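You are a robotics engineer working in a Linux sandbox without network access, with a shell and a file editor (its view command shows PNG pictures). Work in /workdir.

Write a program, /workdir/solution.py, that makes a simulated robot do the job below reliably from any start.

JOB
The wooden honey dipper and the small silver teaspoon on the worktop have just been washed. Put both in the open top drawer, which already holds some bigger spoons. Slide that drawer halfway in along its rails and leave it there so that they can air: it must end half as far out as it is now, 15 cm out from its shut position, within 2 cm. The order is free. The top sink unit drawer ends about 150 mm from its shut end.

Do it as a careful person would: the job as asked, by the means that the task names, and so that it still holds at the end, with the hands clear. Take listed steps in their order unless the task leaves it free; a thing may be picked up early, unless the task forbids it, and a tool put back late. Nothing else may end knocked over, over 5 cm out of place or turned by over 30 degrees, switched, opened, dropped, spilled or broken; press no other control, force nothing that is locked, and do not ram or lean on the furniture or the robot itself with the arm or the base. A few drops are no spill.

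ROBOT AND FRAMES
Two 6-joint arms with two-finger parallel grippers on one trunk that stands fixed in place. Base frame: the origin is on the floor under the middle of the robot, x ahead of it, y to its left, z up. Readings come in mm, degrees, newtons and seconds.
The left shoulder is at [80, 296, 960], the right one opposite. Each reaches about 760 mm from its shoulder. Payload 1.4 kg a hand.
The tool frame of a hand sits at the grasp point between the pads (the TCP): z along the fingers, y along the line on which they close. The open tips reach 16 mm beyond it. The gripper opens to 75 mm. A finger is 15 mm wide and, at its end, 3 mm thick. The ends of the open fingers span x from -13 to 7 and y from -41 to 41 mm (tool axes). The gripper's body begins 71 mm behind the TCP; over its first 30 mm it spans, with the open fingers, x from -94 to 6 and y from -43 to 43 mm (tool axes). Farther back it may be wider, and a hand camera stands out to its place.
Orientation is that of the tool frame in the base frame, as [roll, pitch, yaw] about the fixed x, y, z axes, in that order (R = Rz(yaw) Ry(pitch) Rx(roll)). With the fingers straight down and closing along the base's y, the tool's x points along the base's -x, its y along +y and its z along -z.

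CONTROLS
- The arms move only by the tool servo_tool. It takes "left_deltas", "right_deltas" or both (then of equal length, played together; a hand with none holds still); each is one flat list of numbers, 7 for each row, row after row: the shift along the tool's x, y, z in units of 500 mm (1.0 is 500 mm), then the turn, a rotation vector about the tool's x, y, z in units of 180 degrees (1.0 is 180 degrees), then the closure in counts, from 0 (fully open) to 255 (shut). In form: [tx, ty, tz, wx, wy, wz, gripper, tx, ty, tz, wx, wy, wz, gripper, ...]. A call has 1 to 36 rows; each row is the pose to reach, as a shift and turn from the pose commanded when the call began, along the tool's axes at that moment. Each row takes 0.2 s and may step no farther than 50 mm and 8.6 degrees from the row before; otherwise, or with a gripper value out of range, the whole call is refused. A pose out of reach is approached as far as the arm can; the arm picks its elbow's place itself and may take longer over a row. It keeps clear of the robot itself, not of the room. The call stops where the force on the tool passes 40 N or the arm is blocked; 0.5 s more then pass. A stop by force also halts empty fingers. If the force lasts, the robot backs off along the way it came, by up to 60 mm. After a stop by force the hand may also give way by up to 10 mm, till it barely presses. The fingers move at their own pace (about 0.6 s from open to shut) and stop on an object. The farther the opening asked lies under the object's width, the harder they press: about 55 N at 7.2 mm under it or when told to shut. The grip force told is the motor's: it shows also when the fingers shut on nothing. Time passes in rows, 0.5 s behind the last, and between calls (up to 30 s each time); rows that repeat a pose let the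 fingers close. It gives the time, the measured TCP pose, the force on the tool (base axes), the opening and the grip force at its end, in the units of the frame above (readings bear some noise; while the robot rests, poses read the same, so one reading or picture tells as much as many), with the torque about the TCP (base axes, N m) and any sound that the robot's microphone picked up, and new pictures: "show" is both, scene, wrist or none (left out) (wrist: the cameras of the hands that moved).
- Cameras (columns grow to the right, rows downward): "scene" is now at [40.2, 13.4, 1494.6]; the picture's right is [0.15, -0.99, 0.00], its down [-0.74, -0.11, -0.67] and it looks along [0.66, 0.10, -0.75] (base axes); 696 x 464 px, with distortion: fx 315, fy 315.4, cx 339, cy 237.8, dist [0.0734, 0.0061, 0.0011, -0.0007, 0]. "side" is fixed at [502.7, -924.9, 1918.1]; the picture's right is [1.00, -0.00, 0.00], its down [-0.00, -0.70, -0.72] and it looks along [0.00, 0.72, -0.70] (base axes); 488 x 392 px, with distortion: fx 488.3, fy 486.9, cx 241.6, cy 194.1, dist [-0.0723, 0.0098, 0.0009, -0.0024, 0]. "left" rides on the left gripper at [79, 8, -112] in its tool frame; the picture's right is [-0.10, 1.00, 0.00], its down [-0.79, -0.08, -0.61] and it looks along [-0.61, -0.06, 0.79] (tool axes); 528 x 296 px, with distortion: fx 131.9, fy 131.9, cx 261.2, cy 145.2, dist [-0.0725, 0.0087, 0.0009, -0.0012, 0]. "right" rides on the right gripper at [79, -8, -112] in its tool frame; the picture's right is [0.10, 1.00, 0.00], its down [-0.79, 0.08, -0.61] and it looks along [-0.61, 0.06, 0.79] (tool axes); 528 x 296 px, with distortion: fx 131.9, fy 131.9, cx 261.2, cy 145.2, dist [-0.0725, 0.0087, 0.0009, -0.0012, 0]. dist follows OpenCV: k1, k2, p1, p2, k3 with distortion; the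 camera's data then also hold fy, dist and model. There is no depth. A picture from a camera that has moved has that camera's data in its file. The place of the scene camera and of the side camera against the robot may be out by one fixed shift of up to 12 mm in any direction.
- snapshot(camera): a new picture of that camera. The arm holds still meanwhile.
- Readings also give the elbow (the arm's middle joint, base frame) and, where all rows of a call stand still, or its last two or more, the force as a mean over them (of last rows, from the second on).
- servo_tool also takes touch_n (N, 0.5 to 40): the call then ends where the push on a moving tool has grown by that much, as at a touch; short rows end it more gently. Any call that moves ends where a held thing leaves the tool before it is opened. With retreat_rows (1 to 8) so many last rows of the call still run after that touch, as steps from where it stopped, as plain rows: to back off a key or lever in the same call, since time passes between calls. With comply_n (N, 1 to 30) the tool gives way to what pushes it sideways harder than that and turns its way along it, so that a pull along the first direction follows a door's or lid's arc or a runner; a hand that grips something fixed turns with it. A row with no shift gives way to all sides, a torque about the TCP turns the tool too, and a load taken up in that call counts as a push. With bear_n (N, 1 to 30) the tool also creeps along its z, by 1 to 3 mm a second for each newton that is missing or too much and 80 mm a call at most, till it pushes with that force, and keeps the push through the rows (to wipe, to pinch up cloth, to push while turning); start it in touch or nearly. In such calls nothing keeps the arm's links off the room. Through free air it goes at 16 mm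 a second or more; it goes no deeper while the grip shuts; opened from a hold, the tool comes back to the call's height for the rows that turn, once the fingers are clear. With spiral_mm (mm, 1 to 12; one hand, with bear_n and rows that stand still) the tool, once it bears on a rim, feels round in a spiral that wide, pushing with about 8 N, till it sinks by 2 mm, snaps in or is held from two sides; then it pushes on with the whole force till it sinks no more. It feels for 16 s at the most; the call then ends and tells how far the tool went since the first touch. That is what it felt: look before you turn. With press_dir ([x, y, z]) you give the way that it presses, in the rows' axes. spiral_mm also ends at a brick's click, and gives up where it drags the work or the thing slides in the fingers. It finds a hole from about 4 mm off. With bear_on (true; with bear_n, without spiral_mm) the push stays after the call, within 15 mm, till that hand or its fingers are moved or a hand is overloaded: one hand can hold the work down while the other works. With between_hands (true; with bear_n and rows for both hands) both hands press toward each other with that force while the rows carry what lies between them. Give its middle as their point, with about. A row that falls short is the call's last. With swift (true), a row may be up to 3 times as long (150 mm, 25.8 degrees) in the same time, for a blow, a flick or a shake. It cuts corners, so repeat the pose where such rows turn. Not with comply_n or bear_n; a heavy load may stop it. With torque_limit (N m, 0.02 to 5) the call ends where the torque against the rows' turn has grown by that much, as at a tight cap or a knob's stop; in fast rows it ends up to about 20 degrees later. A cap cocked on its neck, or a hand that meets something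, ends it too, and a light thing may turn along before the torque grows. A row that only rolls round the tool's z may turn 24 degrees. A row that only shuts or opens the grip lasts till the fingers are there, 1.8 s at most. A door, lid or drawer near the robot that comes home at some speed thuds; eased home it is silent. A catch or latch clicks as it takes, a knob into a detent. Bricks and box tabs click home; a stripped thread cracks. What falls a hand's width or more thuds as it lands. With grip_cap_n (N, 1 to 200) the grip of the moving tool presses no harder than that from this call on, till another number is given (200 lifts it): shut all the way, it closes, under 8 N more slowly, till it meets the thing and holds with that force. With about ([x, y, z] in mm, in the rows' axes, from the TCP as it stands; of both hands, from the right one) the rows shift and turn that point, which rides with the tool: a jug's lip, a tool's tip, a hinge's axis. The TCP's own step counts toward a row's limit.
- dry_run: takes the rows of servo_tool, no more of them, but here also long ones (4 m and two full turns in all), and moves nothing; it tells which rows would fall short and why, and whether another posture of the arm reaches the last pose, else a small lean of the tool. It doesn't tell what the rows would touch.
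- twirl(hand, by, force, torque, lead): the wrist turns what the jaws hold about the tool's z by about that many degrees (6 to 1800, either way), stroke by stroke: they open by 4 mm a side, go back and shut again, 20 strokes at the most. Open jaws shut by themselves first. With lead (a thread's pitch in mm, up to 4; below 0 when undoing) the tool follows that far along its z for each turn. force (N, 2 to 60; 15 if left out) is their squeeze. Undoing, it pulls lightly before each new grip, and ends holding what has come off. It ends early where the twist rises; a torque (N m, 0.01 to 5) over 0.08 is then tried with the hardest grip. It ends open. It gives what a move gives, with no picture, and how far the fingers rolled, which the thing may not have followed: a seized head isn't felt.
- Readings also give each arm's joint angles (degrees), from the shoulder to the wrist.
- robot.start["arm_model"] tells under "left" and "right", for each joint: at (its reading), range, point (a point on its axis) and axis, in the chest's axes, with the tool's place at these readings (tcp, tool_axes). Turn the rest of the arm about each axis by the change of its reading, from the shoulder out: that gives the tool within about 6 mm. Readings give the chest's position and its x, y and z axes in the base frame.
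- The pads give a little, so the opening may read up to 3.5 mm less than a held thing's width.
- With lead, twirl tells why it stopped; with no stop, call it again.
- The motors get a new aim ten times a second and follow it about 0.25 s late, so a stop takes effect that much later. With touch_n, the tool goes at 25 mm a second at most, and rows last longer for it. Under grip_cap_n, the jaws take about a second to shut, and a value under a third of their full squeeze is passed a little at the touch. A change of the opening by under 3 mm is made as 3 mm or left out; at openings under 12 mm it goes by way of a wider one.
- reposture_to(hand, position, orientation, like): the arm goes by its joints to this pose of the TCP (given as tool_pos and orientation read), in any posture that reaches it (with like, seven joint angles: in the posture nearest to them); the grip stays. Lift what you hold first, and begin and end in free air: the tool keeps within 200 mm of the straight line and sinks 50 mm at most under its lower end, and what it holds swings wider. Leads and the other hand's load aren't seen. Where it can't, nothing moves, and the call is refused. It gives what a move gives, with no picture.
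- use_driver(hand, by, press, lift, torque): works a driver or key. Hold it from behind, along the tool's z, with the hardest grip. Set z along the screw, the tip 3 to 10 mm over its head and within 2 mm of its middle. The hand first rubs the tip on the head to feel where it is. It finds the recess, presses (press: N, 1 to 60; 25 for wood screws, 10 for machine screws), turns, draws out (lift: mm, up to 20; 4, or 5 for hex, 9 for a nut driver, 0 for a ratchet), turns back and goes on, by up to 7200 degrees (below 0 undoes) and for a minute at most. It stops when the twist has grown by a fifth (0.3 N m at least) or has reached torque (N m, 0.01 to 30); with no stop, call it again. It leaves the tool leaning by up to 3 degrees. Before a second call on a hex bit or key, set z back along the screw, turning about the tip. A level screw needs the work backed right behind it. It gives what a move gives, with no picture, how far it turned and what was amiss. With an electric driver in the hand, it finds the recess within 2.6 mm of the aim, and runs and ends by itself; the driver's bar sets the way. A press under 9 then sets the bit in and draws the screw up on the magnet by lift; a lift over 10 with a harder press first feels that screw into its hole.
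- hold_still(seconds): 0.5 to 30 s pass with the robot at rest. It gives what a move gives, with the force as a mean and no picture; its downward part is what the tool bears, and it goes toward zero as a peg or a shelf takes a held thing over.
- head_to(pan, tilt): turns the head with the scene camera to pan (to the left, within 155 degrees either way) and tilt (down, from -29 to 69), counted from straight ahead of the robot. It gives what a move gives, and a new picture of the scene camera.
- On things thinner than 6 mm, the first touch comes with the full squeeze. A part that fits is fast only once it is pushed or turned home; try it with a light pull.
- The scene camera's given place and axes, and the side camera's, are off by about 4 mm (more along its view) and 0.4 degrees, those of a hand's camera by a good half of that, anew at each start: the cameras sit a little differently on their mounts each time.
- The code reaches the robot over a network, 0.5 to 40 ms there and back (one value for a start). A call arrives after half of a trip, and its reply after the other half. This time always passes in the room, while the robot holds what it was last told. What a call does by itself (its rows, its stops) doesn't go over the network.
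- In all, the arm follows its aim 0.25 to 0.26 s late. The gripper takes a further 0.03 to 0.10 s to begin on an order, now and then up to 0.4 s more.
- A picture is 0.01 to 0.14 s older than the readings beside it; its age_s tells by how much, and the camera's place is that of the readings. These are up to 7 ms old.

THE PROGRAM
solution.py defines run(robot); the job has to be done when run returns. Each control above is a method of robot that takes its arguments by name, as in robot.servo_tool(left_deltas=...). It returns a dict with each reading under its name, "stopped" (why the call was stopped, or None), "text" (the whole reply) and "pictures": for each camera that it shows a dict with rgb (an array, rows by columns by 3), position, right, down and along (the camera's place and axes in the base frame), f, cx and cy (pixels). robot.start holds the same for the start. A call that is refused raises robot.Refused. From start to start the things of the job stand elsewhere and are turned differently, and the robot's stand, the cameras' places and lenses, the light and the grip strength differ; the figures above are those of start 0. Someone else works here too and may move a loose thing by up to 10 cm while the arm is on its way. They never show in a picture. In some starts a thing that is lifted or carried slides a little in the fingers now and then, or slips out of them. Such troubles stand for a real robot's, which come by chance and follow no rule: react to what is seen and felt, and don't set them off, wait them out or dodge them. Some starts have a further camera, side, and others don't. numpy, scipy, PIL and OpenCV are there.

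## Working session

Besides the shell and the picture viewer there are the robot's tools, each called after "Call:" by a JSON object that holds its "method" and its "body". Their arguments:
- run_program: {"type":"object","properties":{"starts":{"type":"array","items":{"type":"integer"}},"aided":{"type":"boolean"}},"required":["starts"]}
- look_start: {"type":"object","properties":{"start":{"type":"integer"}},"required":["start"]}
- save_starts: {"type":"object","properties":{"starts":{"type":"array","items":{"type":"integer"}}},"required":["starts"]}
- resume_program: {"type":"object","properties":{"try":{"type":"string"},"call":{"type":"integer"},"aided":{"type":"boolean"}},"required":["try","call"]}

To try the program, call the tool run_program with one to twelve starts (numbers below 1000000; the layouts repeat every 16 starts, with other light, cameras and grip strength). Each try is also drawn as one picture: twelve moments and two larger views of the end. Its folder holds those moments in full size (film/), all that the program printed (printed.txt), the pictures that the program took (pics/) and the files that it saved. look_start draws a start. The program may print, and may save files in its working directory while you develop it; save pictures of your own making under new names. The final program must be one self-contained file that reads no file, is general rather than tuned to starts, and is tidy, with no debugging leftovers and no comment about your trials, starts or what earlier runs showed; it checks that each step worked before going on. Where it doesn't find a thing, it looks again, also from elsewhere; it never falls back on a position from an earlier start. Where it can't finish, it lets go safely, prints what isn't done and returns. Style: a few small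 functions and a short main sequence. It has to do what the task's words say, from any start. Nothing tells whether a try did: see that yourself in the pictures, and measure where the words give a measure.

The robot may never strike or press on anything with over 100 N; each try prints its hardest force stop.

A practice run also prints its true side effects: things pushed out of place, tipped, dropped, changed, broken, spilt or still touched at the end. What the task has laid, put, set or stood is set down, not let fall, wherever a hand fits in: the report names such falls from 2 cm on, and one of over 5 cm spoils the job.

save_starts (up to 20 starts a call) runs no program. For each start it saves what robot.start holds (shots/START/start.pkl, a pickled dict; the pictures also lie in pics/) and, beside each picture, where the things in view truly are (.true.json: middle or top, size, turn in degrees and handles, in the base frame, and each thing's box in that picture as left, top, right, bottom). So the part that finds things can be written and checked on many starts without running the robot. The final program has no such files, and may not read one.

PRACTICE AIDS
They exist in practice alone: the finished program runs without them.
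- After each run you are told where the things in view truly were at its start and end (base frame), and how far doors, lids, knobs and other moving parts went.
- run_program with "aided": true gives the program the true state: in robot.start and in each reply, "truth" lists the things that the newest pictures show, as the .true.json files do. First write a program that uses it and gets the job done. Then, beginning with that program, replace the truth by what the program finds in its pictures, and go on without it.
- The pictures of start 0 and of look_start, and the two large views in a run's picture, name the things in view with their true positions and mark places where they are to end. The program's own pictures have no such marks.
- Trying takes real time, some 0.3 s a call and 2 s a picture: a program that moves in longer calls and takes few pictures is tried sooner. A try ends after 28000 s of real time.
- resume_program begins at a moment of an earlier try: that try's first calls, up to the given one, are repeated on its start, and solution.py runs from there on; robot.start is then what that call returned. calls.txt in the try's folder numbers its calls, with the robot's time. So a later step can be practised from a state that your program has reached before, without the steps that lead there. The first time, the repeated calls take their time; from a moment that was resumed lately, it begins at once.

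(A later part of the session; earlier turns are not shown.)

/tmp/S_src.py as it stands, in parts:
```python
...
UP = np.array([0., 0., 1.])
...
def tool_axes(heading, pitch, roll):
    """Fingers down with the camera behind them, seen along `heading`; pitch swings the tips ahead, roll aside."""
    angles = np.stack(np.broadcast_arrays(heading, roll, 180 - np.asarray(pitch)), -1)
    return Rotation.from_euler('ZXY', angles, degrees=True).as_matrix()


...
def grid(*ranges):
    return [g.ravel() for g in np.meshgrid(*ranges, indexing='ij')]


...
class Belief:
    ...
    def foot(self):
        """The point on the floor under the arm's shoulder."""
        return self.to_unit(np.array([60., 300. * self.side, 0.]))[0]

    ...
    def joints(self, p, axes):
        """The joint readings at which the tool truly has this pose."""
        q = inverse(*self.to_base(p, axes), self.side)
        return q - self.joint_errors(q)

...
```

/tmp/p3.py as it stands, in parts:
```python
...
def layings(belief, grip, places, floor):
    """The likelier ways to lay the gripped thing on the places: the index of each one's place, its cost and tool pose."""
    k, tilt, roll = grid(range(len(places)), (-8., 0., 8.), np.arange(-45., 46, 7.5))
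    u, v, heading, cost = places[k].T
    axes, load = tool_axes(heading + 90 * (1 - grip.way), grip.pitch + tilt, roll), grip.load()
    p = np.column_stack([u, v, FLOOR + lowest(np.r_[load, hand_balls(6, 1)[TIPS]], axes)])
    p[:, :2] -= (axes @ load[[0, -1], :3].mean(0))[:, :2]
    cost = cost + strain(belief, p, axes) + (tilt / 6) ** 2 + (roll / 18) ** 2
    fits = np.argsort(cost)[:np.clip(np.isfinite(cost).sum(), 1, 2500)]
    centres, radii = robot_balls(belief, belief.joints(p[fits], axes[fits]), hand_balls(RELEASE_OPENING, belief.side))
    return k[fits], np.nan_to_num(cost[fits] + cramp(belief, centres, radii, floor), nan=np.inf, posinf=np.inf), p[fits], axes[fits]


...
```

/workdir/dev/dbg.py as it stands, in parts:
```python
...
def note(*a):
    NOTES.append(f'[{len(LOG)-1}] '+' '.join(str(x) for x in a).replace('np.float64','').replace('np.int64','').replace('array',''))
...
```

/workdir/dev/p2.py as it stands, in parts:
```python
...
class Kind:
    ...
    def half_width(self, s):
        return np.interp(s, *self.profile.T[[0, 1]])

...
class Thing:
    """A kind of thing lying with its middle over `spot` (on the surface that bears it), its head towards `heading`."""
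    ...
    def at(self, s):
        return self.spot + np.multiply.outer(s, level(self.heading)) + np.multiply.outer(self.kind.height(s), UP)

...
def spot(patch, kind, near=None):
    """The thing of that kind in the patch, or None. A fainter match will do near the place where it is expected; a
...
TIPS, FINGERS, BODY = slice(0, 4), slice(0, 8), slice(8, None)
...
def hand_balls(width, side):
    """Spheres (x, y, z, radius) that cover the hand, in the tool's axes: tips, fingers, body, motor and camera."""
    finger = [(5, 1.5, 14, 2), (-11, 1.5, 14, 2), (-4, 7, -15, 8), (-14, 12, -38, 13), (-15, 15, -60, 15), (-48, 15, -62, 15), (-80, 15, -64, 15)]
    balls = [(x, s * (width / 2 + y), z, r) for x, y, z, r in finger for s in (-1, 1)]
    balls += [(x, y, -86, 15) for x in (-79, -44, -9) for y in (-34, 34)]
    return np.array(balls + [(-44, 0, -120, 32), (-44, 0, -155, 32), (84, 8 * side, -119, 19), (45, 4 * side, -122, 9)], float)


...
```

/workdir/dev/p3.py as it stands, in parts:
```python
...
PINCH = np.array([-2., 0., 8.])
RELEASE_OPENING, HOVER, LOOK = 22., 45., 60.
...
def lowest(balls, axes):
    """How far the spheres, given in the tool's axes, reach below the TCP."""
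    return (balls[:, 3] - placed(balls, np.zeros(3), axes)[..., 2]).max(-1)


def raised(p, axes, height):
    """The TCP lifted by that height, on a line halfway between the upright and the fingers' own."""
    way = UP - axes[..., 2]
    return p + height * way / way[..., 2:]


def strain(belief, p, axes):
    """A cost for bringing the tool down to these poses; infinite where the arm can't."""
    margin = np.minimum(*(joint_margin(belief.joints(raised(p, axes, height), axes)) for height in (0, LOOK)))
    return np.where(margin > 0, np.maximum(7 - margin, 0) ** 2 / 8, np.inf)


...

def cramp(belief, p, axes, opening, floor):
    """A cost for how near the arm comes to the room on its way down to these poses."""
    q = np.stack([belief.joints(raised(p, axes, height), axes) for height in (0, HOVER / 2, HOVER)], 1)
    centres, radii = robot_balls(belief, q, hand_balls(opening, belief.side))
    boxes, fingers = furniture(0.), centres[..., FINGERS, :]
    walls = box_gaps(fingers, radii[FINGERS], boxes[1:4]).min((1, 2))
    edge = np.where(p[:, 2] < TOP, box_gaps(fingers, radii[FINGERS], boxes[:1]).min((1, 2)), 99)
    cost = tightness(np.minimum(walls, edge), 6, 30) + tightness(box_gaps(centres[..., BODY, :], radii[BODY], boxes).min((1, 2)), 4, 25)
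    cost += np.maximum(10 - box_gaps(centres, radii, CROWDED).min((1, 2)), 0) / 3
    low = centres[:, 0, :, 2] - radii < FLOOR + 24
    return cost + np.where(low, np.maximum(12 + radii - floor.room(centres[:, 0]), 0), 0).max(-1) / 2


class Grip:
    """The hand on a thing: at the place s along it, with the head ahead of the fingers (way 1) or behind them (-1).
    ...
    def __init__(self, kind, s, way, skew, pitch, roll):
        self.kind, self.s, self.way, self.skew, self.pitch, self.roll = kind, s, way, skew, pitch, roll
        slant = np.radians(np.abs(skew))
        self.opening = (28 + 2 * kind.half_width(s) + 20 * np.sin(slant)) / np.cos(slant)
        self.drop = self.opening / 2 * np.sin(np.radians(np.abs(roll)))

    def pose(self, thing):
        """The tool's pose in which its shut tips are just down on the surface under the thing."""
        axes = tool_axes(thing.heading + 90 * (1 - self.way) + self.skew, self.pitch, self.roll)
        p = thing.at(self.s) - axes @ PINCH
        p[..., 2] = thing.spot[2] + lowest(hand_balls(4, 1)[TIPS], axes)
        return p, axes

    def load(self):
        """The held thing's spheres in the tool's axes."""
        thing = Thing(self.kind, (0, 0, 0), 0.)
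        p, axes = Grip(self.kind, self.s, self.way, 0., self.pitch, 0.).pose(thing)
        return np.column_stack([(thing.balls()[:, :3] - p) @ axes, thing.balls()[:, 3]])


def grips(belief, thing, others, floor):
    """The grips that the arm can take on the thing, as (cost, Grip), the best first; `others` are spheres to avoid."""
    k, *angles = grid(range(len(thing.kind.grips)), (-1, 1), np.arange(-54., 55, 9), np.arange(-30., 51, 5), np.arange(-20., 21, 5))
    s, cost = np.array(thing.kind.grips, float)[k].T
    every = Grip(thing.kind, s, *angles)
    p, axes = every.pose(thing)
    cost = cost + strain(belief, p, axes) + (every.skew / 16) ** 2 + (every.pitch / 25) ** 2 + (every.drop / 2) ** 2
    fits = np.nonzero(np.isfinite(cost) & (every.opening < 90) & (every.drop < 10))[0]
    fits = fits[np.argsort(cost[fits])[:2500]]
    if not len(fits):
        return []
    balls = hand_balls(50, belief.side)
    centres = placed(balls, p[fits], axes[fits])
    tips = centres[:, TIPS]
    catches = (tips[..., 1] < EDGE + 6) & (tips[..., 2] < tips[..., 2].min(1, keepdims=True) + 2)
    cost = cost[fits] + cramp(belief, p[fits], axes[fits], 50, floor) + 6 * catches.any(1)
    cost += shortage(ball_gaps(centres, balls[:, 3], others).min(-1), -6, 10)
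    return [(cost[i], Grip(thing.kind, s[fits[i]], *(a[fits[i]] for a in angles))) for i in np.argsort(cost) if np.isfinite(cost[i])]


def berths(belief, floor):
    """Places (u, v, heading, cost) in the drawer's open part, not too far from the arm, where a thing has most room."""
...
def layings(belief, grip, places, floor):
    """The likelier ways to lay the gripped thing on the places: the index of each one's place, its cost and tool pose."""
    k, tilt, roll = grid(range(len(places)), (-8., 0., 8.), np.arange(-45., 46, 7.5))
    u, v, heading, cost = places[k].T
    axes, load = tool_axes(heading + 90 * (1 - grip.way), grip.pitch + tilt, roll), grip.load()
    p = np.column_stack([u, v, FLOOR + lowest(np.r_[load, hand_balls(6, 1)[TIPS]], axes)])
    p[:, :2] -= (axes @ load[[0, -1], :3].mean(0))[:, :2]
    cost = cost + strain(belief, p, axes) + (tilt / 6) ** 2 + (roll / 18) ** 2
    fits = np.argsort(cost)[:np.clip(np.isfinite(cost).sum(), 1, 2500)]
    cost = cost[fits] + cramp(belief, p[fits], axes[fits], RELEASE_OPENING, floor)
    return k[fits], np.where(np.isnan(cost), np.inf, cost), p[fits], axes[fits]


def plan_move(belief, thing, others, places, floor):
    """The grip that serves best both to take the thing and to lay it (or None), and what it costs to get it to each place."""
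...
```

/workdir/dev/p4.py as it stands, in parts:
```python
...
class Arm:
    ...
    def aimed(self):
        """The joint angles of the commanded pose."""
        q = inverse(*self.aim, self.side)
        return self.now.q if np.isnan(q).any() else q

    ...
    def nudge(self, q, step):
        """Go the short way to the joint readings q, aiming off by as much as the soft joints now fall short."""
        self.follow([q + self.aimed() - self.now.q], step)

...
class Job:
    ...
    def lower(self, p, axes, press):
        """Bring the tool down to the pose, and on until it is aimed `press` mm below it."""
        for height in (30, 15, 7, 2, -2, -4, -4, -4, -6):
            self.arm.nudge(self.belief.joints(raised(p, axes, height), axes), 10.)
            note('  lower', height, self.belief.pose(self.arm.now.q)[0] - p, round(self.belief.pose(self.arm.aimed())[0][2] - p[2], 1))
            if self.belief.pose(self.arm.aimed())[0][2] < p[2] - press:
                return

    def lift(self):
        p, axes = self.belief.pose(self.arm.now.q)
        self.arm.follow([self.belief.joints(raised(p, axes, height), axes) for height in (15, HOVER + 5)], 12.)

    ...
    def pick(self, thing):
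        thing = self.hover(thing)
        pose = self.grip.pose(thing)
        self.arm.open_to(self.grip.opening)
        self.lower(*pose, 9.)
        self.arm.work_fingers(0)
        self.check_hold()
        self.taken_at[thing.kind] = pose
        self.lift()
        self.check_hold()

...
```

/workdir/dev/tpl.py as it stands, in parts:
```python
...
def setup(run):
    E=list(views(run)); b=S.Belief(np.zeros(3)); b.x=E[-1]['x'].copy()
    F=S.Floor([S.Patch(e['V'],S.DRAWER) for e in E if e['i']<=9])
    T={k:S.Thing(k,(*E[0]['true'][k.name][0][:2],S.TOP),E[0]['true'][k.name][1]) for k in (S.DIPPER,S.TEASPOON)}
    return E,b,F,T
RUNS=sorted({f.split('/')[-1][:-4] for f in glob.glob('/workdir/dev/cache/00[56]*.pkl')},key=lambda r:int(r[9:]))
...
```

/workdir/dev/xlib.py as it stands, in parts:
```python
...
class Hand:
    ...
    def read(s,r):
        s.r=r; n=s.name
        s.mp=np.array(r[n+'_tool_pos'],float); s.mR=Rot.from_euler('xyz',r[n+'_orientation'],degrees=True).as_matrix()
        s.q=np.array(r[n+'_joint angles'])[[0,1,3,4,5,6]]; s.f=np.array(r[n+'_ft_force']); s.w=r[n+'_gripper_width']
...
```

```bash
cd /workdir/dev && python3 - <<'E'
s=open('p3.py').read()
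old=s[s.index("    def pose(self, thing):"):s.index("    def load(self):")]
new='''    def pose(self, thing):
        """The tool's pose in which its tips, shut on the thing, are just down on the surface under it."""
        axes = tool_axes(thing.heading + 90 * (1 - self.way) + self.skew, self.pitch, self.roll)
        p, across = thing.at(self.s) + 3 * UP - axes @ PINCH, axes[..., 1]
        height = thing.spot[2] + lowest(hand_balls(0, 1)[TIPS], axes) + self.kind.half_width(self.s) * np.abs(across[..., 2])
        steep = UP - across * across[..., 2:]
        return p + steep * ((height - p[..., 2]) / steep[..., 2])[..., None], axes

'''
s=s.replace(old,new)
s=s.replace("        self.drop = self.opening / 2 * np.sin(np.radians(np.abs(roll)))\n","        self.sink = self.opening / 2 * np.sin(np.radians(np.abs(roll)))\n")
old=s[s.index("    k, *angles = grid("):s.index("    fits = fits[np.argsort(cost[fits])[:2500]]")]
new='''    rolls = np.r_[-60:-20:5, -20:21:5, 25:61:5]
    k, *angles = grid(range(len(thing.kind.grips)), (-1, 1), np.arange(-54., 55, 9), np.arange(-30., 51, 5), rolls)
    s, cost = np.array(thing.kind.grips, float)[k].T
    every = Grip(thing.kind, s, *angles)
    p, axes = every.pose(thing)
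    cost = cost + strain(belief, p, axes) + (every.skew / 16) ** 2 + (every.pitch / 25) ** 2 + np.minimum(every.sink ** 2 / 4, 2.5 * every.sink)
    fits = np.nonzero(np.isfinite(cost) & (every.opening < 90) & (every.sink < 19))[0]
'''
s=s.replace(old,new).replace("np.r_[-60:-20:5, -20:21:5, 25:61:5]","np.arange(-60., 61, 5)")
s=s.replace("cramp(belief, p[fits], axes[fits], 50, floor)","cramp(belief, p[fits], axes[fits], floor)").replace("cramp(belief, p[fits], axes[fits], RELEASE_OPENING, floor)","cramp(belief, p[fits], axes[fits], floor)")
s=s.replace("def cramp(belief, p, axes, opening, floor):","def cramp(belief, p, axes, floor):").replace("hand_balls(opening, belief.side))\n    boxes","hand_balls(RELEASE_OPENING, belief.side))\n    boxes")
s=s.replace("    rolls = np.arange(-60., 61, 5)\n    k, *angles = grid(range(len(thing.kind.grips)), (-1, 1), np.arange(-54., 55, 9), np.arange(-30., 51, 5), rolls)","    skews, pitches, rolls = np.arange(-54., 55, 9), np.arange(-30., 51, 5), np.arange(-60., 61, 5)\n    k, *angles = grid(range(len(thing.kind.grips)), (-1, 1), skews, pitches, rolls)")
open('p3.py','w').write(s)
s=open('p4.py').read()
old=s[s.index("        for height in (30, 15, 7, 2, -2, -4, -4, -4, -6):"):s.index("    def lift(self):")]
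new='''        for height in (30, 15, 7, 2, -2, -4, -4, -4, -6):
            now, aim = (self.belief.pose(q)[0][2] - p[2] for q in (self.arm.now.q, self.arm.aimed()))
            if aim < -press:
                return
            self.arm.nudge(self.belief.joints(raised(p, axes, max(height, now - aim - press - 2)), axes), 10.)
            note('  lower', height, self.belief.pose(self.arm.now.q)[0] - p, round(self.belief.pose(self.arm.aimed())[0][2] - p[2], 1))

'''
s=s.replace(old,new).replace("self.lower(*pose, 9.)","self.lower(*pose, 11.)")
open('p4.py','w').write(s)
E
cat > /tmp/w.py <<'E'
from tpl import *
E,b,F,T=setup(RUNS[1]); pl=S.berths(b,F); foot=b.foot()
for kind in (S.DIPPER,):
  for d in (660,690,720,735,750):
    a=np.radians(27); c=foot[:2]+d*np.array([np.cos(a),np.sin(a)]); row=[]
    for h in range(27,387,30):
        t=S.Thing(kind,(*c,S.TOP),h)
        g,tot=S.plan_move(b,t,(),pl,F)
        row.append(f"{h-27}:"+('--' if g is None else f"{tot.min():.0f}s{g.s:.0f}k{g.skew:.0f}p{g.pitch:.0f}r{g.roll:.0f}"))
    print(d,' '.join(row),flush=True)
E
time PYTHONPATH=.:$PYTHONPATH python3 /tmp/w.py
```

```text
660 0:13s-5k18p50r0 30:11s-5k-9p50r-5 60:20s-5k-36p50r-5 90:38s-5k0p5r-40 120:23s10k36p50r5 150:16s10k0p45r15 180:12s10k18p50r0 210:11s10k-9p50r-5 240:17s10k-36p50r-5 270:38s10k0p-5r45 300:25s-5k36p50r5 330:16s-25k18p45r5
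690 0:21s-25k18p50r-10 30:20s-25k0p50r-15 60:36s-25k-18p50r-25 90:42s10k0p5r50 120:35s10k0p40r40 150:29s10k0p50r25 180:29s52k0p45r0 210:24s10k0p50r-20 240:35s10k0p40r-40 270:42s10k0p-5r50 300:37s-5k0p40r40 330:24s-25k0p50r15
720 0:35s-58k18p50r-5 30:34s-45k-9p50r-20 60:44s-25k0p40r-45 90:51s-5k0p15r-55 120:43s10k0p40r50 150:43s10k0p50r40 180:41s52k-9p50r10 210:43s10k9p50r-40 240:43s10k0p40r-50 270:50s-5k0p10r55 300:44s-25k0p40r45 330:39s-45k9p50r20
735 0:49s-58k-18p50r20 30:41s-45k0p50r-30 60:48s-25k0p40r-50 90:57s-5k0p20r-60 120:48s10k0p40r55 150:50s10k0p50r50 180:65s52k-18p50r25 210:52s10k9p50r-45 240:48s10k0p40r-55 270:58s10k0p15r-60 300:48s-25k0p40r50 330:45s-45k0p50r30
750 0:63s-58k-18p50r30 30:50s-45k0p50r-40 60:55s-25k0p40r-55 90:-- 120:57s10k0p40r60 150:59s10k-9p50r55 180:78s52k-18p50r35 210:66s10k9p50r-55 240:56s10k0p40r-60 270:-- 300:56s-25k0p40r55 330:53s-25k0p50r50
real	1m38.834s
user	1m44.658s
sys	0m2.635s
```

```bash
cd /workdir && cat dev/mk.sh dev/mkx.sh && sh dev/mk.sh && wc -l solution.py && cat dev/p1.py
```

```text
cd /workdir; cat dev/p1.py dev/p2.py dev/p3.py dev/p4.py dev/dbg.py > solution.py; python3 -m pyflakes solution.py 2>/dev/null; python3 -c "import ast;ast.parse(open('solution.py').read())"
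# build with an experiment patch appended before the dev wrapper
cd /workdir; cat dev/p1.py dev/p2.py dev/p3.py dev/p4.py $1 dev/dbg.py > solution.py
1174 solution.py
"""Put the honey dipper and the teaspoon into the open drawer and slide the drawer halfway in.

Lengths are in mm and angles in degrees. The work is planned in the unit's frame: its origin is on the floor under
the handle of the drawer as it is found, u runs to the right along the worktop, v into the unit and z up.
"""
import contextlib
import itertools

import cv2
import numpy as np
from scipy.ndimage import distance_transform_edt, gaussian_filter1d
from scipy.spatial.transform import Rotation

RANDOM = np.random.default_rng(0)


class Trouble(Exception):
    """A step can't be done."""


class Mishap(Trouble):
    """A step went wrong, but is worth another try."""


# ---------------------------------------------------------------- the sink unit

TOP, UNDERSIDE, EDGE, RIGHT_END, BACK = 910., 880., 295.5, 321., 915.
FLOOR, WALL_TOP, INNER, OUTER = 767., 844.5, 256.5, 269.5
FACE, FACE_INNER, FACE_HALF, FACE_TOP, FACE_FOOT = 35., 53., 298.5, 876., 735.
FOUND_OUT, WANTED_OUT = 300., 150.
UP = np.array([0., 0., 1.])


def solids(slid):
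    """The worktop and the drawer, pushed in by `slid`, as boxes (lowest corner, highest corner)."""
    face, inner = FACE + slid, FACE_INNER + slid
    return np.array([[(-1500, EDGE, UNDERSIDE), (RIGHT_END, BACK, TOP)],
                     [(-FACE_HALF, face, FACE_FOOT), (FACE_HALF, inner, FACE_TOP)],
                     [(-OUTER, inner, 750), (-INNER, BACK, WALL_TOP)],
                     [(INNER, inner, 750), (OUTER, BACK, WALL_TOP)],
                     [(-OUTER, inner, 700), (OUTER, BACK, FLOOR)]])


def in_sight(eye, points, slid):
    """Which points are not hidden from the eye by the unit."""
    free = True
    with np.errstate(divide='ignore', invalid='ignore'):
        for low, high in solids(slid):
            a, b = (low + 1 - eye) / (points - eye), (high - 1 - eye) / (points - eye)
            enter, leave = np.minimum(a, b).max(-1), np.maximum(a, b).min(-1)
            free = free & ~((enter < leave) & (enter < 1) & (leave > 0))
    return free


def outline(slid):
    """The straight edges of the unit as (one end, other end, 1 if the edge slides with the drawer)."""
    face, inner = FACE + slid, FACE_INNER + slid
    edges = [((-900, EDGE, z), (RIGHT_END, EDGE, z), 0) for z in (TOP, UNDERSIDE)]
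    edges += [((RIGHT_END, EDGE, TOP), (RIGHT_END, 500, TOP), 0), ((INNER, inner, FLOOR), (INNER, 400, FLOOR), 0)]
    edges += [((u, inner, WALL_TOP), (u, 350, WALL_TOP), 0) for u in (-OUTER, -INNER, INNER, OUTER)]
    edges += [((-FACE_HALF, v, z), (FACE_HALF, v, z), 1) for v, z in ((face, FACE_TOP), (inner, FACE_TOP), (face, FACE_FOOT))]
    edges += [((u, face, FACE_FOOT), (u, face, FACE_TOP), 1) for u in (-FACE_HALF, FACE_HALF)]
    return [(np.array(a, float), np.array(b, float), slides) for a, b, slides in edges]


# ---------------------------------------------------------------- geometry and kinematics

def turn(rotvec):
    return Rotation.from_rotvec(rotvec, degrees=True).as_matrix()


def turn_between(a, b):
    """The rotation vector, in the outer frame's axes, that turns the axes a into the axes b."""
    return Rotation.from_matrix(b @ a.T).as_rotvec(degrees=True)


def tool_axes(heading, pitch, roll):
    """Fingers down with the camera behind them, seen along `heading`; pitch swings the tips ahead, roll aside."""
    angles = np.stack(np.broadcast_arrays(heading, roll, 180 - np.asarray(pitch)), -1)
    return Rotation.from_euler('ZXY', angles, degrees=True).as_matrix()


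def level(heading):
    a = np.radians(heading)
    return np.stack([np.cos(a), np.sin(a), np.zeros_like(a)], -1)


def bearing(v):
    return np.degrees(np.arctan2(v[..., 1], v[..., 0]))


def dot(a, b):
    return (a * b).sum(-1)


def grid(*ranges):
    return [g.ravel() for g in np.meshgrid(*ranges, indexing='ij')]


UPPER_ARM, FOREARM, FOREARM_RISE, WRIST_LINK, HAND_LENGTH, HAND_CRANK = 264., 245., 60., 74., 166.3, 44.
JOINT_LOW, JOINT_HIGH = np.array([-144, -80, 34, -83, 8, -113]), np.array([168, 112, 168, 83, 172, 113])


def forward(q, side):
    """The TCP, the tool's axes and the chain (shoulder, elbow, wrist, hand's root) in the base frame."""
    q = np.radians(q)[..., None]
    out = level(-side * np.degrees(q[..., 0, 0]))
    aside = np.cross(UP, out)

    def way(angle):
        return np.sin(angle) * out + np.cos(angle) * UP
    fore = q[..., 1, :] + q[..., 2, :]
    link, swing, spin = fore + q[..., 3, :], side * (q[..., 4, :] - np.pi / 2), -side * q[..., 5, :]
    shoulder = np.array([60., 300. * side, 960.]) + 20 * out
    elbow = shoulder + UPPER_ARM * way(q[..., 1, :])
    wrist = elbow + FOREARM * way(fore) + FOREARM_RISE * way(fore - np.pi / 2)
    root = wrist + WRIST_LINK * way(link)
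    z = np.cos(swing) * way(link) + np.sin(swing) * aside
    x = np.cos(spin) * way(link + np.pi / 2) + np.sin(spin) * np.cross(z, way(link + np.pi / 2))
    return root + HAND_LENGTH * z + HAND_CRANK * x, np.stack([x, np.cross(z, x), z], -1), np.stack([shoulder, elbow, wrist, root], -2)


def inverse(p, axes, side):
    """The joint angles for a pose in the base frame; NaN where the arm is too short."""
    x, z = axes[..., 0], axes[..., 2]
    root = p - HAND_LENGTH * z - HAND_CRANK * x - np.array([60., 300. * side, 960.])
    out = level(bearing(root))
    link = np.arctan2(dot(z, out), z[..., 2]) % (2 * np.pi)
    r, h = dot(root, out) - 20 - WRIST_LINK * np.sin(link), root[..., 2] - WRIST_LINK * np.cos(link)
    fore = np.hypot(FOREARM, FOREARM_RISE)
    cos = (r * r + h * h - UPPER_ARM ** 2 - fore ** 2) / (2 * UPPER_ARM * fore)
    bend = np.arccos(np.where(np.abs(cos) <= 1, cos, np.nan))
    lean = np.arctan2(r, h) - np.arctan2(fore * np.sin(bend), UPPER_ARM + fore * np.cos(bend))
    elbow = bend + np.arctan2(FOREARM_RISE, FOREARM)
    swing = np.arcsin(np.clip(dot(z, np.cross(UP, out)), -1, 1))
    x0 = np.cos(link)[..., None] * out - np.sin(link)[..., None] * UP
    spin = np.arctan2(dot(x, np.cross(z, x0)), dot(x, x0))
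    return np.degrees(np.stack([-side * np.radians(bearing(root)), lean, elbow, link - lean - elbow,
                                np.pi / 2 + side * swing, -side * spin], -1))


def joint_margin(q):
    """How many degrees are left to the nearest joint's end; negative for a pose out of reach."""
    return np.nan_to_num(np.minimum(q - JOINT_LOW, JOINT_HIGH - q).min(-1), nan=-99)


# ---------------------------------------------------------------- pictures and the fit of the unit's edges

class View:
    """A picture with its camera's pose in the unit's frame; `blind` marks where the camera sees its own hand."""

    def __init__(self, picture, blind, place, axes, slid):
        self.picture, self.blind, self.place, self.axes, self.slid = picture, blind, place, axes, slid

    def moved(self, step):
        """The view after a step of the camera's place (3), its turn (3) and the drawer (1)."""
        return View(self.picture, self.blind, self.place + step[:3], turn(step[3:6]) @ self.axes, self.slid + step[6])

    def project(self, points):
        c = self.picture
        k1, k2, p1, p2, k3 = c.get('dist', np.zeros(5))
        ray = (points - self.place) @ self.axes
        depth = np.maximum(ray[..., 2], 0.3 * np.linalg.norm(ray, axis=-1))
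        x, y = ray[..., 0] / depth, ray[..., 1] / depth
        r = x * x + y * y
        gain = 1 + r * (k1 + r * (k2 + r * k3))
        pixels = np.stack([c['f'] * (x * gain + 2 * p1 * x * y + p2 * (r + 2 * x * x)) + c['cx'],
                           c.get('fy', c['f']) * (y * gain + p1 * (r + 2 * y * y) + 2 * p2 * x * y) + c['cy']], -1)
        return np.where((depth > ray[..., 2])[..., None], -99, pixels).astype(np.float32)

    def shows(self, points):
        return sample((~self.blind).astype(np.float32), self.project(points)) > 0.99

    def sees(self, points):
        """Which points lie in the picture and are hidden neither by the hand nor by the unit."""
        return self.shows(points) & in_sight(self.place, points, self.slid)


def log_colours(picture):
    return np.log(np.asarray(picture['rgb'], np.float32) + 20)


def sample(image, pixels, outside=0.):
    rows = np.ascontiguousarray(pixels.reshape(len(pixels), -1, 2), np.float32)
    values = cv2.remap(image, rows, None, cv2.INTER_LINEAR, borderValue=(outside,) * 3)
    return values.reshape(pixels.shape[:-1] + image.shape[2:])


def edge_pieces(view, pixels_long=14):
    """The unit's edges that the view shows, cut into short pieces: starts, ends and whether they slide."""
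    pieces = []
    for a, b, slides in outline(view.slid):
        points = np.linspace(a, b, int(np.linalg.norm(b - a) / 2) + 2)
        pixels, first = view.project(points), None
        for i, seen in enumerate(view.sees(points)):
            if not seen or first is None:
                first = i if seen else None
            elif np.hypot(*(pixels[i] - pixels[first])) >= pixels_long:
                pieces.append((points[first], points[i], slides))
                first = i
    return [np.array(column) for column in zip(*pieces)]


def edge_candidates(view, starts, ends, reach):
    """For each piece its normal in the picture, and the offsets and weights of the clearest edges along it."""
    line = view.project(np.linspace(starts, ends, 12, axis=1))
    along = line[:, -1] - line[:, 0]
    normal = along[:, ::-1] * (-1, 1) / np.linalg.norm(along, axis=1, keepdims=True)
    offsets = np.arange(-reach, reach + 0.1, 0.5)
    image = np.where(view.blind[..., None], np.float32('nan'), log_colours(view.picture))
    strips = sample(image, line[:, None] + normal[:, None, None] * offsets[:, None, None], np.nan)
    slope = 2 * gaussian_filter1d(strips, 1.2, axis=1, order=1, truncate=3)
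    strength, scatter = np.sqrt((slope.mean(2) ** 2).mean(2)), slope.var(2).mean(2)
    before, here, after = strength[:, :-2], strength[:, 1:-1], strength[:, 2:]
    peak = (here > before) & (here >= after)
    weight = np.where(peak, here ** 2 / (here ** 2 + 0.012 ** 2 + 0.8 * scatter[:, 1:-1]), 0)
    where = offsets[1:-1] + np.where(peak, 0.25 * (before - after) / (before - 2 * here + after - 1e-9), 0)
    best = np.argsort(-weight, 1)[:, :6]
    return normal, np.take_along_axis(where, best, 1), np.take_along_axis(weight, best, 1)


def fit_edges(view, cov):
    """The step (see View.moved) that lays the unit's edges on the picture's, its covariance and each piece's fit."""
    step, stiffness = np.zeros(7), np.linalg.inv(cov)
    for reach, blurs in ((26, (2.5, 2, 2, 1.5, 1.5, 1, 1, .7)), (6, (1.2, 1, .7, .7, .5, .5)), (3, (.7, .5, .5, .5))):
        now = view.moved(step)
        pieces = edge_pieces(now)
        if not pieces:
            return np.zeros(7), cov, np.zeros(1)
        starts, ends, slides = pieces
        normal, where, weight = edge_candidates(now, starts, ends, reach)
        middle = (starts + ends) / 2
        jac = np.stack([dot(now.moved(d).project(middle + np.outer(slides, (0, d[6], 0))) - now.project(middle), normal)
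                        for d in 0.1 * np.eye(7)], 1) / 0.1
        tries = np.zeros((1, 7))
        if reach > 6:
            tries = RANDOM.multivariate_normal(np.zeros(7), cov, 3000)
            rough = (weight * np.exp(-0.5 * ((where - (tries @ jac.T)[..., None]) / 2.5) ** 2)).max(2).sum(1)
            tries = tries[np.argsort(-rough)[:60]]
        for blur in blurs:
            miss = where - (tries @ jac.T)[..., None]
            match = weight * np.exp(-0.5 * (miss / blur) ** 2)
            pull = match / (match.sum(2, keepdims=True) + 0.3) / (3 * blur ** 2)
            info = (pull.sum(2)[:, None] * jac.T) @ jac + stiffness
            tries = tries + np.linalg.solve(info, ((pull * miss).sum(2) @ jac - (tries + step) @ stiffness)[..., None])[..., 0]
        best = np.argmax(match.max(2).sum(1) - 0.5 * dot((tries + step) @ stiffness, tries + step))
        step = step + tries[best]
    return step, np.linalg.inv(info[best]), match[best].max(1)


def camera_pose(picture):
    return np.array(picture['position'], float), np.array([picture[k] for k in ('right', 'down', 'along')], float).T


def guess_unit(picture, cell=8., count=6):
    """Likely places (x, y, heading) of the unit in the base frame, from a coarse search for its level edges."""
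    view = View(picture, np.zeros(picture['rgb'].shape[:2], bool), *camera_pose(picture), 0.)
    grey, pad = log_colours(picture).mean(2), 150
    x, y = np.meshgrid(*[np.arange(-900, 1500, cell / 2)] * 2)
    edges = [(a, b) for a, b, _ in outline(0) if a[2] == b[2]]
    fields = {}
    for z in {a[2] for a, _ in edges}:
        flat = sample(grey, view.project(np.dstack([x, y + (-300), np.full_like(x, z)])), np.nan)
        slope = np.nan_to_num(cv2.Sobel(flat, -1, 1, 0) + 1j * cv2.Sobel(flat, -1, 0, 1)) / 8
        field = slope ** 2 / (np.abs(slope) ** 2 + 0.015 ** 2)
        fields[z] = np.pad(cv2.GaussianBlur(np.dstack([field.real, field.imag]), (0, 0), 1.5)[::2, ::2], ((pad,) * 2,) * 2 + ((0, 0),))
    size, found = len(x) // 2, []
    for heading in np.arange(-180, 180, 2.):
        axes, score = turn(heading * UP), np.zeros((size, size), np.float32)
        for a, b in edges:
            way = np.radians(2 * bearing(axes @ (b - a)))
            response = fields[a[2]] @ -np.float32([np.cos(way), np.sin(way)])
            for i, j, _ in np.rint(np.linspace(a, b, int(np.linalg.norm(b - a) / 40)) @ axes.T / cell).astype(int) + pad:
                score += response[j:j + size, i:i + size]
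        j, i = np.unravel_index(score.argmax(), score.shape)
        found.append((score[j, i], x[2 * j, 2 * i], y[2 * j, 2 * i] - 300, heading))
    return [np.array(f[1:]) for f in sorted(found, reverse=True)[:count]]


class Belief:
    """A Kalman filter for what the readings don't tell: where the unit and its drawer are, how the cameras sit on
    their mounts, and how far the working arm's joints truly are from their readings."""
    UNIT, SLID, HEAD, JOINTS, SAG, MOUNT = slice(0, 3), 3, slice(4, 10), slice(10, 16), slice(16, 19), slice(19, 25)
    SPREAD = [15, 15, 1.5, 2] + [6, 6, 6, .4, .4, .4] + [1, 1, 1, 2, 2, 4] + [.5, .5, .5] + [1.5, 1.5, 1.5, .25, .25, .25]
    PICTURE_SPREAD = np.array([.8, .8, .8, .2, .2, .2, .1])

    def __init__(self, unit, side=1):
        self.x, self.cov, self.side = np.r_[unit, np.zeros(22)], np.diag(np.square(self.SPREAD)), side

    def copy(self, step=0.):
        other = Belief(self.x[self.UNIT], self.side)
        other.x, other.cov = self.x + step, self.cov.copy()
        return other

    def expect_slid(self, slid, spread=15.):
        """Forget where the drawer was: it is now pushed in by about that much."""
        self.cov[self.SLID], self.cov[:, self.SLID] = 0, 0
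        self.x[self.SLID], self.cov[self.SLID, self.SLID] = slid, spread ** 2

    def to_unit(self, p, axes=np.eye(3)):
        frame = turn(self.x[2] * UP)
        return (p - (self.x[0], self.x[1], 0)) @ frame, frame.T @ axes

    def to_base(self, p, axes=np.eye(3)):
        frame = turn(self.x[2] * UP)
        return p @ frame.T + (self.x[0], self.x[1], 0), frame @ axes

    def foot(self):
        """The point on the floor under the arm's shoulder."""
        return self.to_unit(np.array([60., 300. * self.side, 0.]))[0]

    def joint_errors(self, q):
        """Fixed offsets, and a sag of the three pitch joints that grows as their links lie flatter."""
        flat = np.sin(np.radians(np.cumsum(q[..., 1:4], -1)))
        return self.x[self.JOINTS] + np.pad(flat * self.x[self.SAG], [(0, 0)] * (q.ndim - 1) + [(1, 2)])

    def pose(self, q):
        """The true pose of the tool, in the unit's frame, at the joint readings q."""
        return self.to_unit(*forward(q + self.joint_errors(q), self.side)[:2])

    def chain(self, q):
        return self.to_unit(forward(q + self.joint_errors(q), self.side)[2])[0]

    def joints(self, p, axes):
        """The joint readings at which the tool truly has this pose."""
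        q = inverse(*self.to_base(p, axes), self.side)
        return q - self.joint_errors(q)

    def view(self, picture, hand=None):
        """The picture as a View; `hand` is the working hand's reading if that hand's camera took it."""
        place, axes = camera_pose(picture)
        blind = np.zeros(picture['rgb'].shape[:2], bool)
        if hand is None:
            error = self.x[self.HEAD]
            return View(picture, blind, *self.to_unit(place + error[:3], axes @ turn(error[3:])), self.x[self.SLID])
        error, (p, tool) = self.x[self.MOUNT], self.pose(hand.q)
        own = hand_view(picture, hand)
        return View(picture, own.blind, p + tool @ (own.place + error[:3]), tool @ own.axes @ turn(error[3:]), self.x[self.SLID])

    def learn(self, picture, hand=None):
        """Update from the unit's edges in the picture. Gives the fitted view and how well each piece fits."""
        view = self.view(picture, hand)
        others = [self.copy(0.1 * d).view(picture, hand) for d in np.eye(len(self.x))]
        jac = np.array([[*(o.place - view.place), *turn_between(view.axes, o.axes), o.slid - view.slid] for o in others]).T / 0.1
        before = jac @ self.cov @ jac.T + np.diag(self.PICTURE_SPREAD ** 2)
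        step, after, match = fit_edges(view, before)
        gain = self.cov @ jac.T @ np.linalg.inv(before)
        self.x, self.cov = self.x + gain @ step, self.cov + gain @ (after - before) @ gain.T
        return view.moved(step), match


def hand_view(picture, hand):
    """A hand camera's picture as a View in the tool's own frame, blind where it shows the hand."""
    place, axes = camera_pose(picture)
    view = View(picture, np.zeros(picture['rgb'].shape[:2], bool), (place - hand.p) @ hand.axes, hand.axes.T @ axes, 0.)
    finger = np.array([(7, -2, 18), (7, 6, 18), (-14, -2, 18), (-14, 6, 18), (0, -3, -64), (0, 33, -64), (-70, -3, -50), (-70, 33, -50)])
    parts = [(finger + (0, hand.width / 2, 0)) * (1, s, 1) for s in (-1, 1)]
    parts += [np.array(list(itertools.product(*spans)), float)
              for spans in (((-94, 8), (-50, 50), (-64, -101)), ((-60, -12), (-32, 32), (-101, -118)))]
    for part in parts:
        cv2.fillConvexPoly(view.blind.view(np.uint8), cv2.convexHull(np.rint(view.project(part)).astype(np.int32)), 1)
    return view


class Reading:
    """What the robot tells of one hand: joint angles, pose in the base frame, opening."""

    def __init__(self, reply, name):
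        self.q = np.array(reply[name + '_joint angles'], float)[[0, 1, 3, 4, 5, 6]]
        self.p = np.array(reply[name + '_tool_pos'], float)
        self.axes = Rotation.from_euler('xyz', reply[name + '_orientation'], degrees=True).as_matrix()
        self.width = reply[name + '_gripper_width']
```

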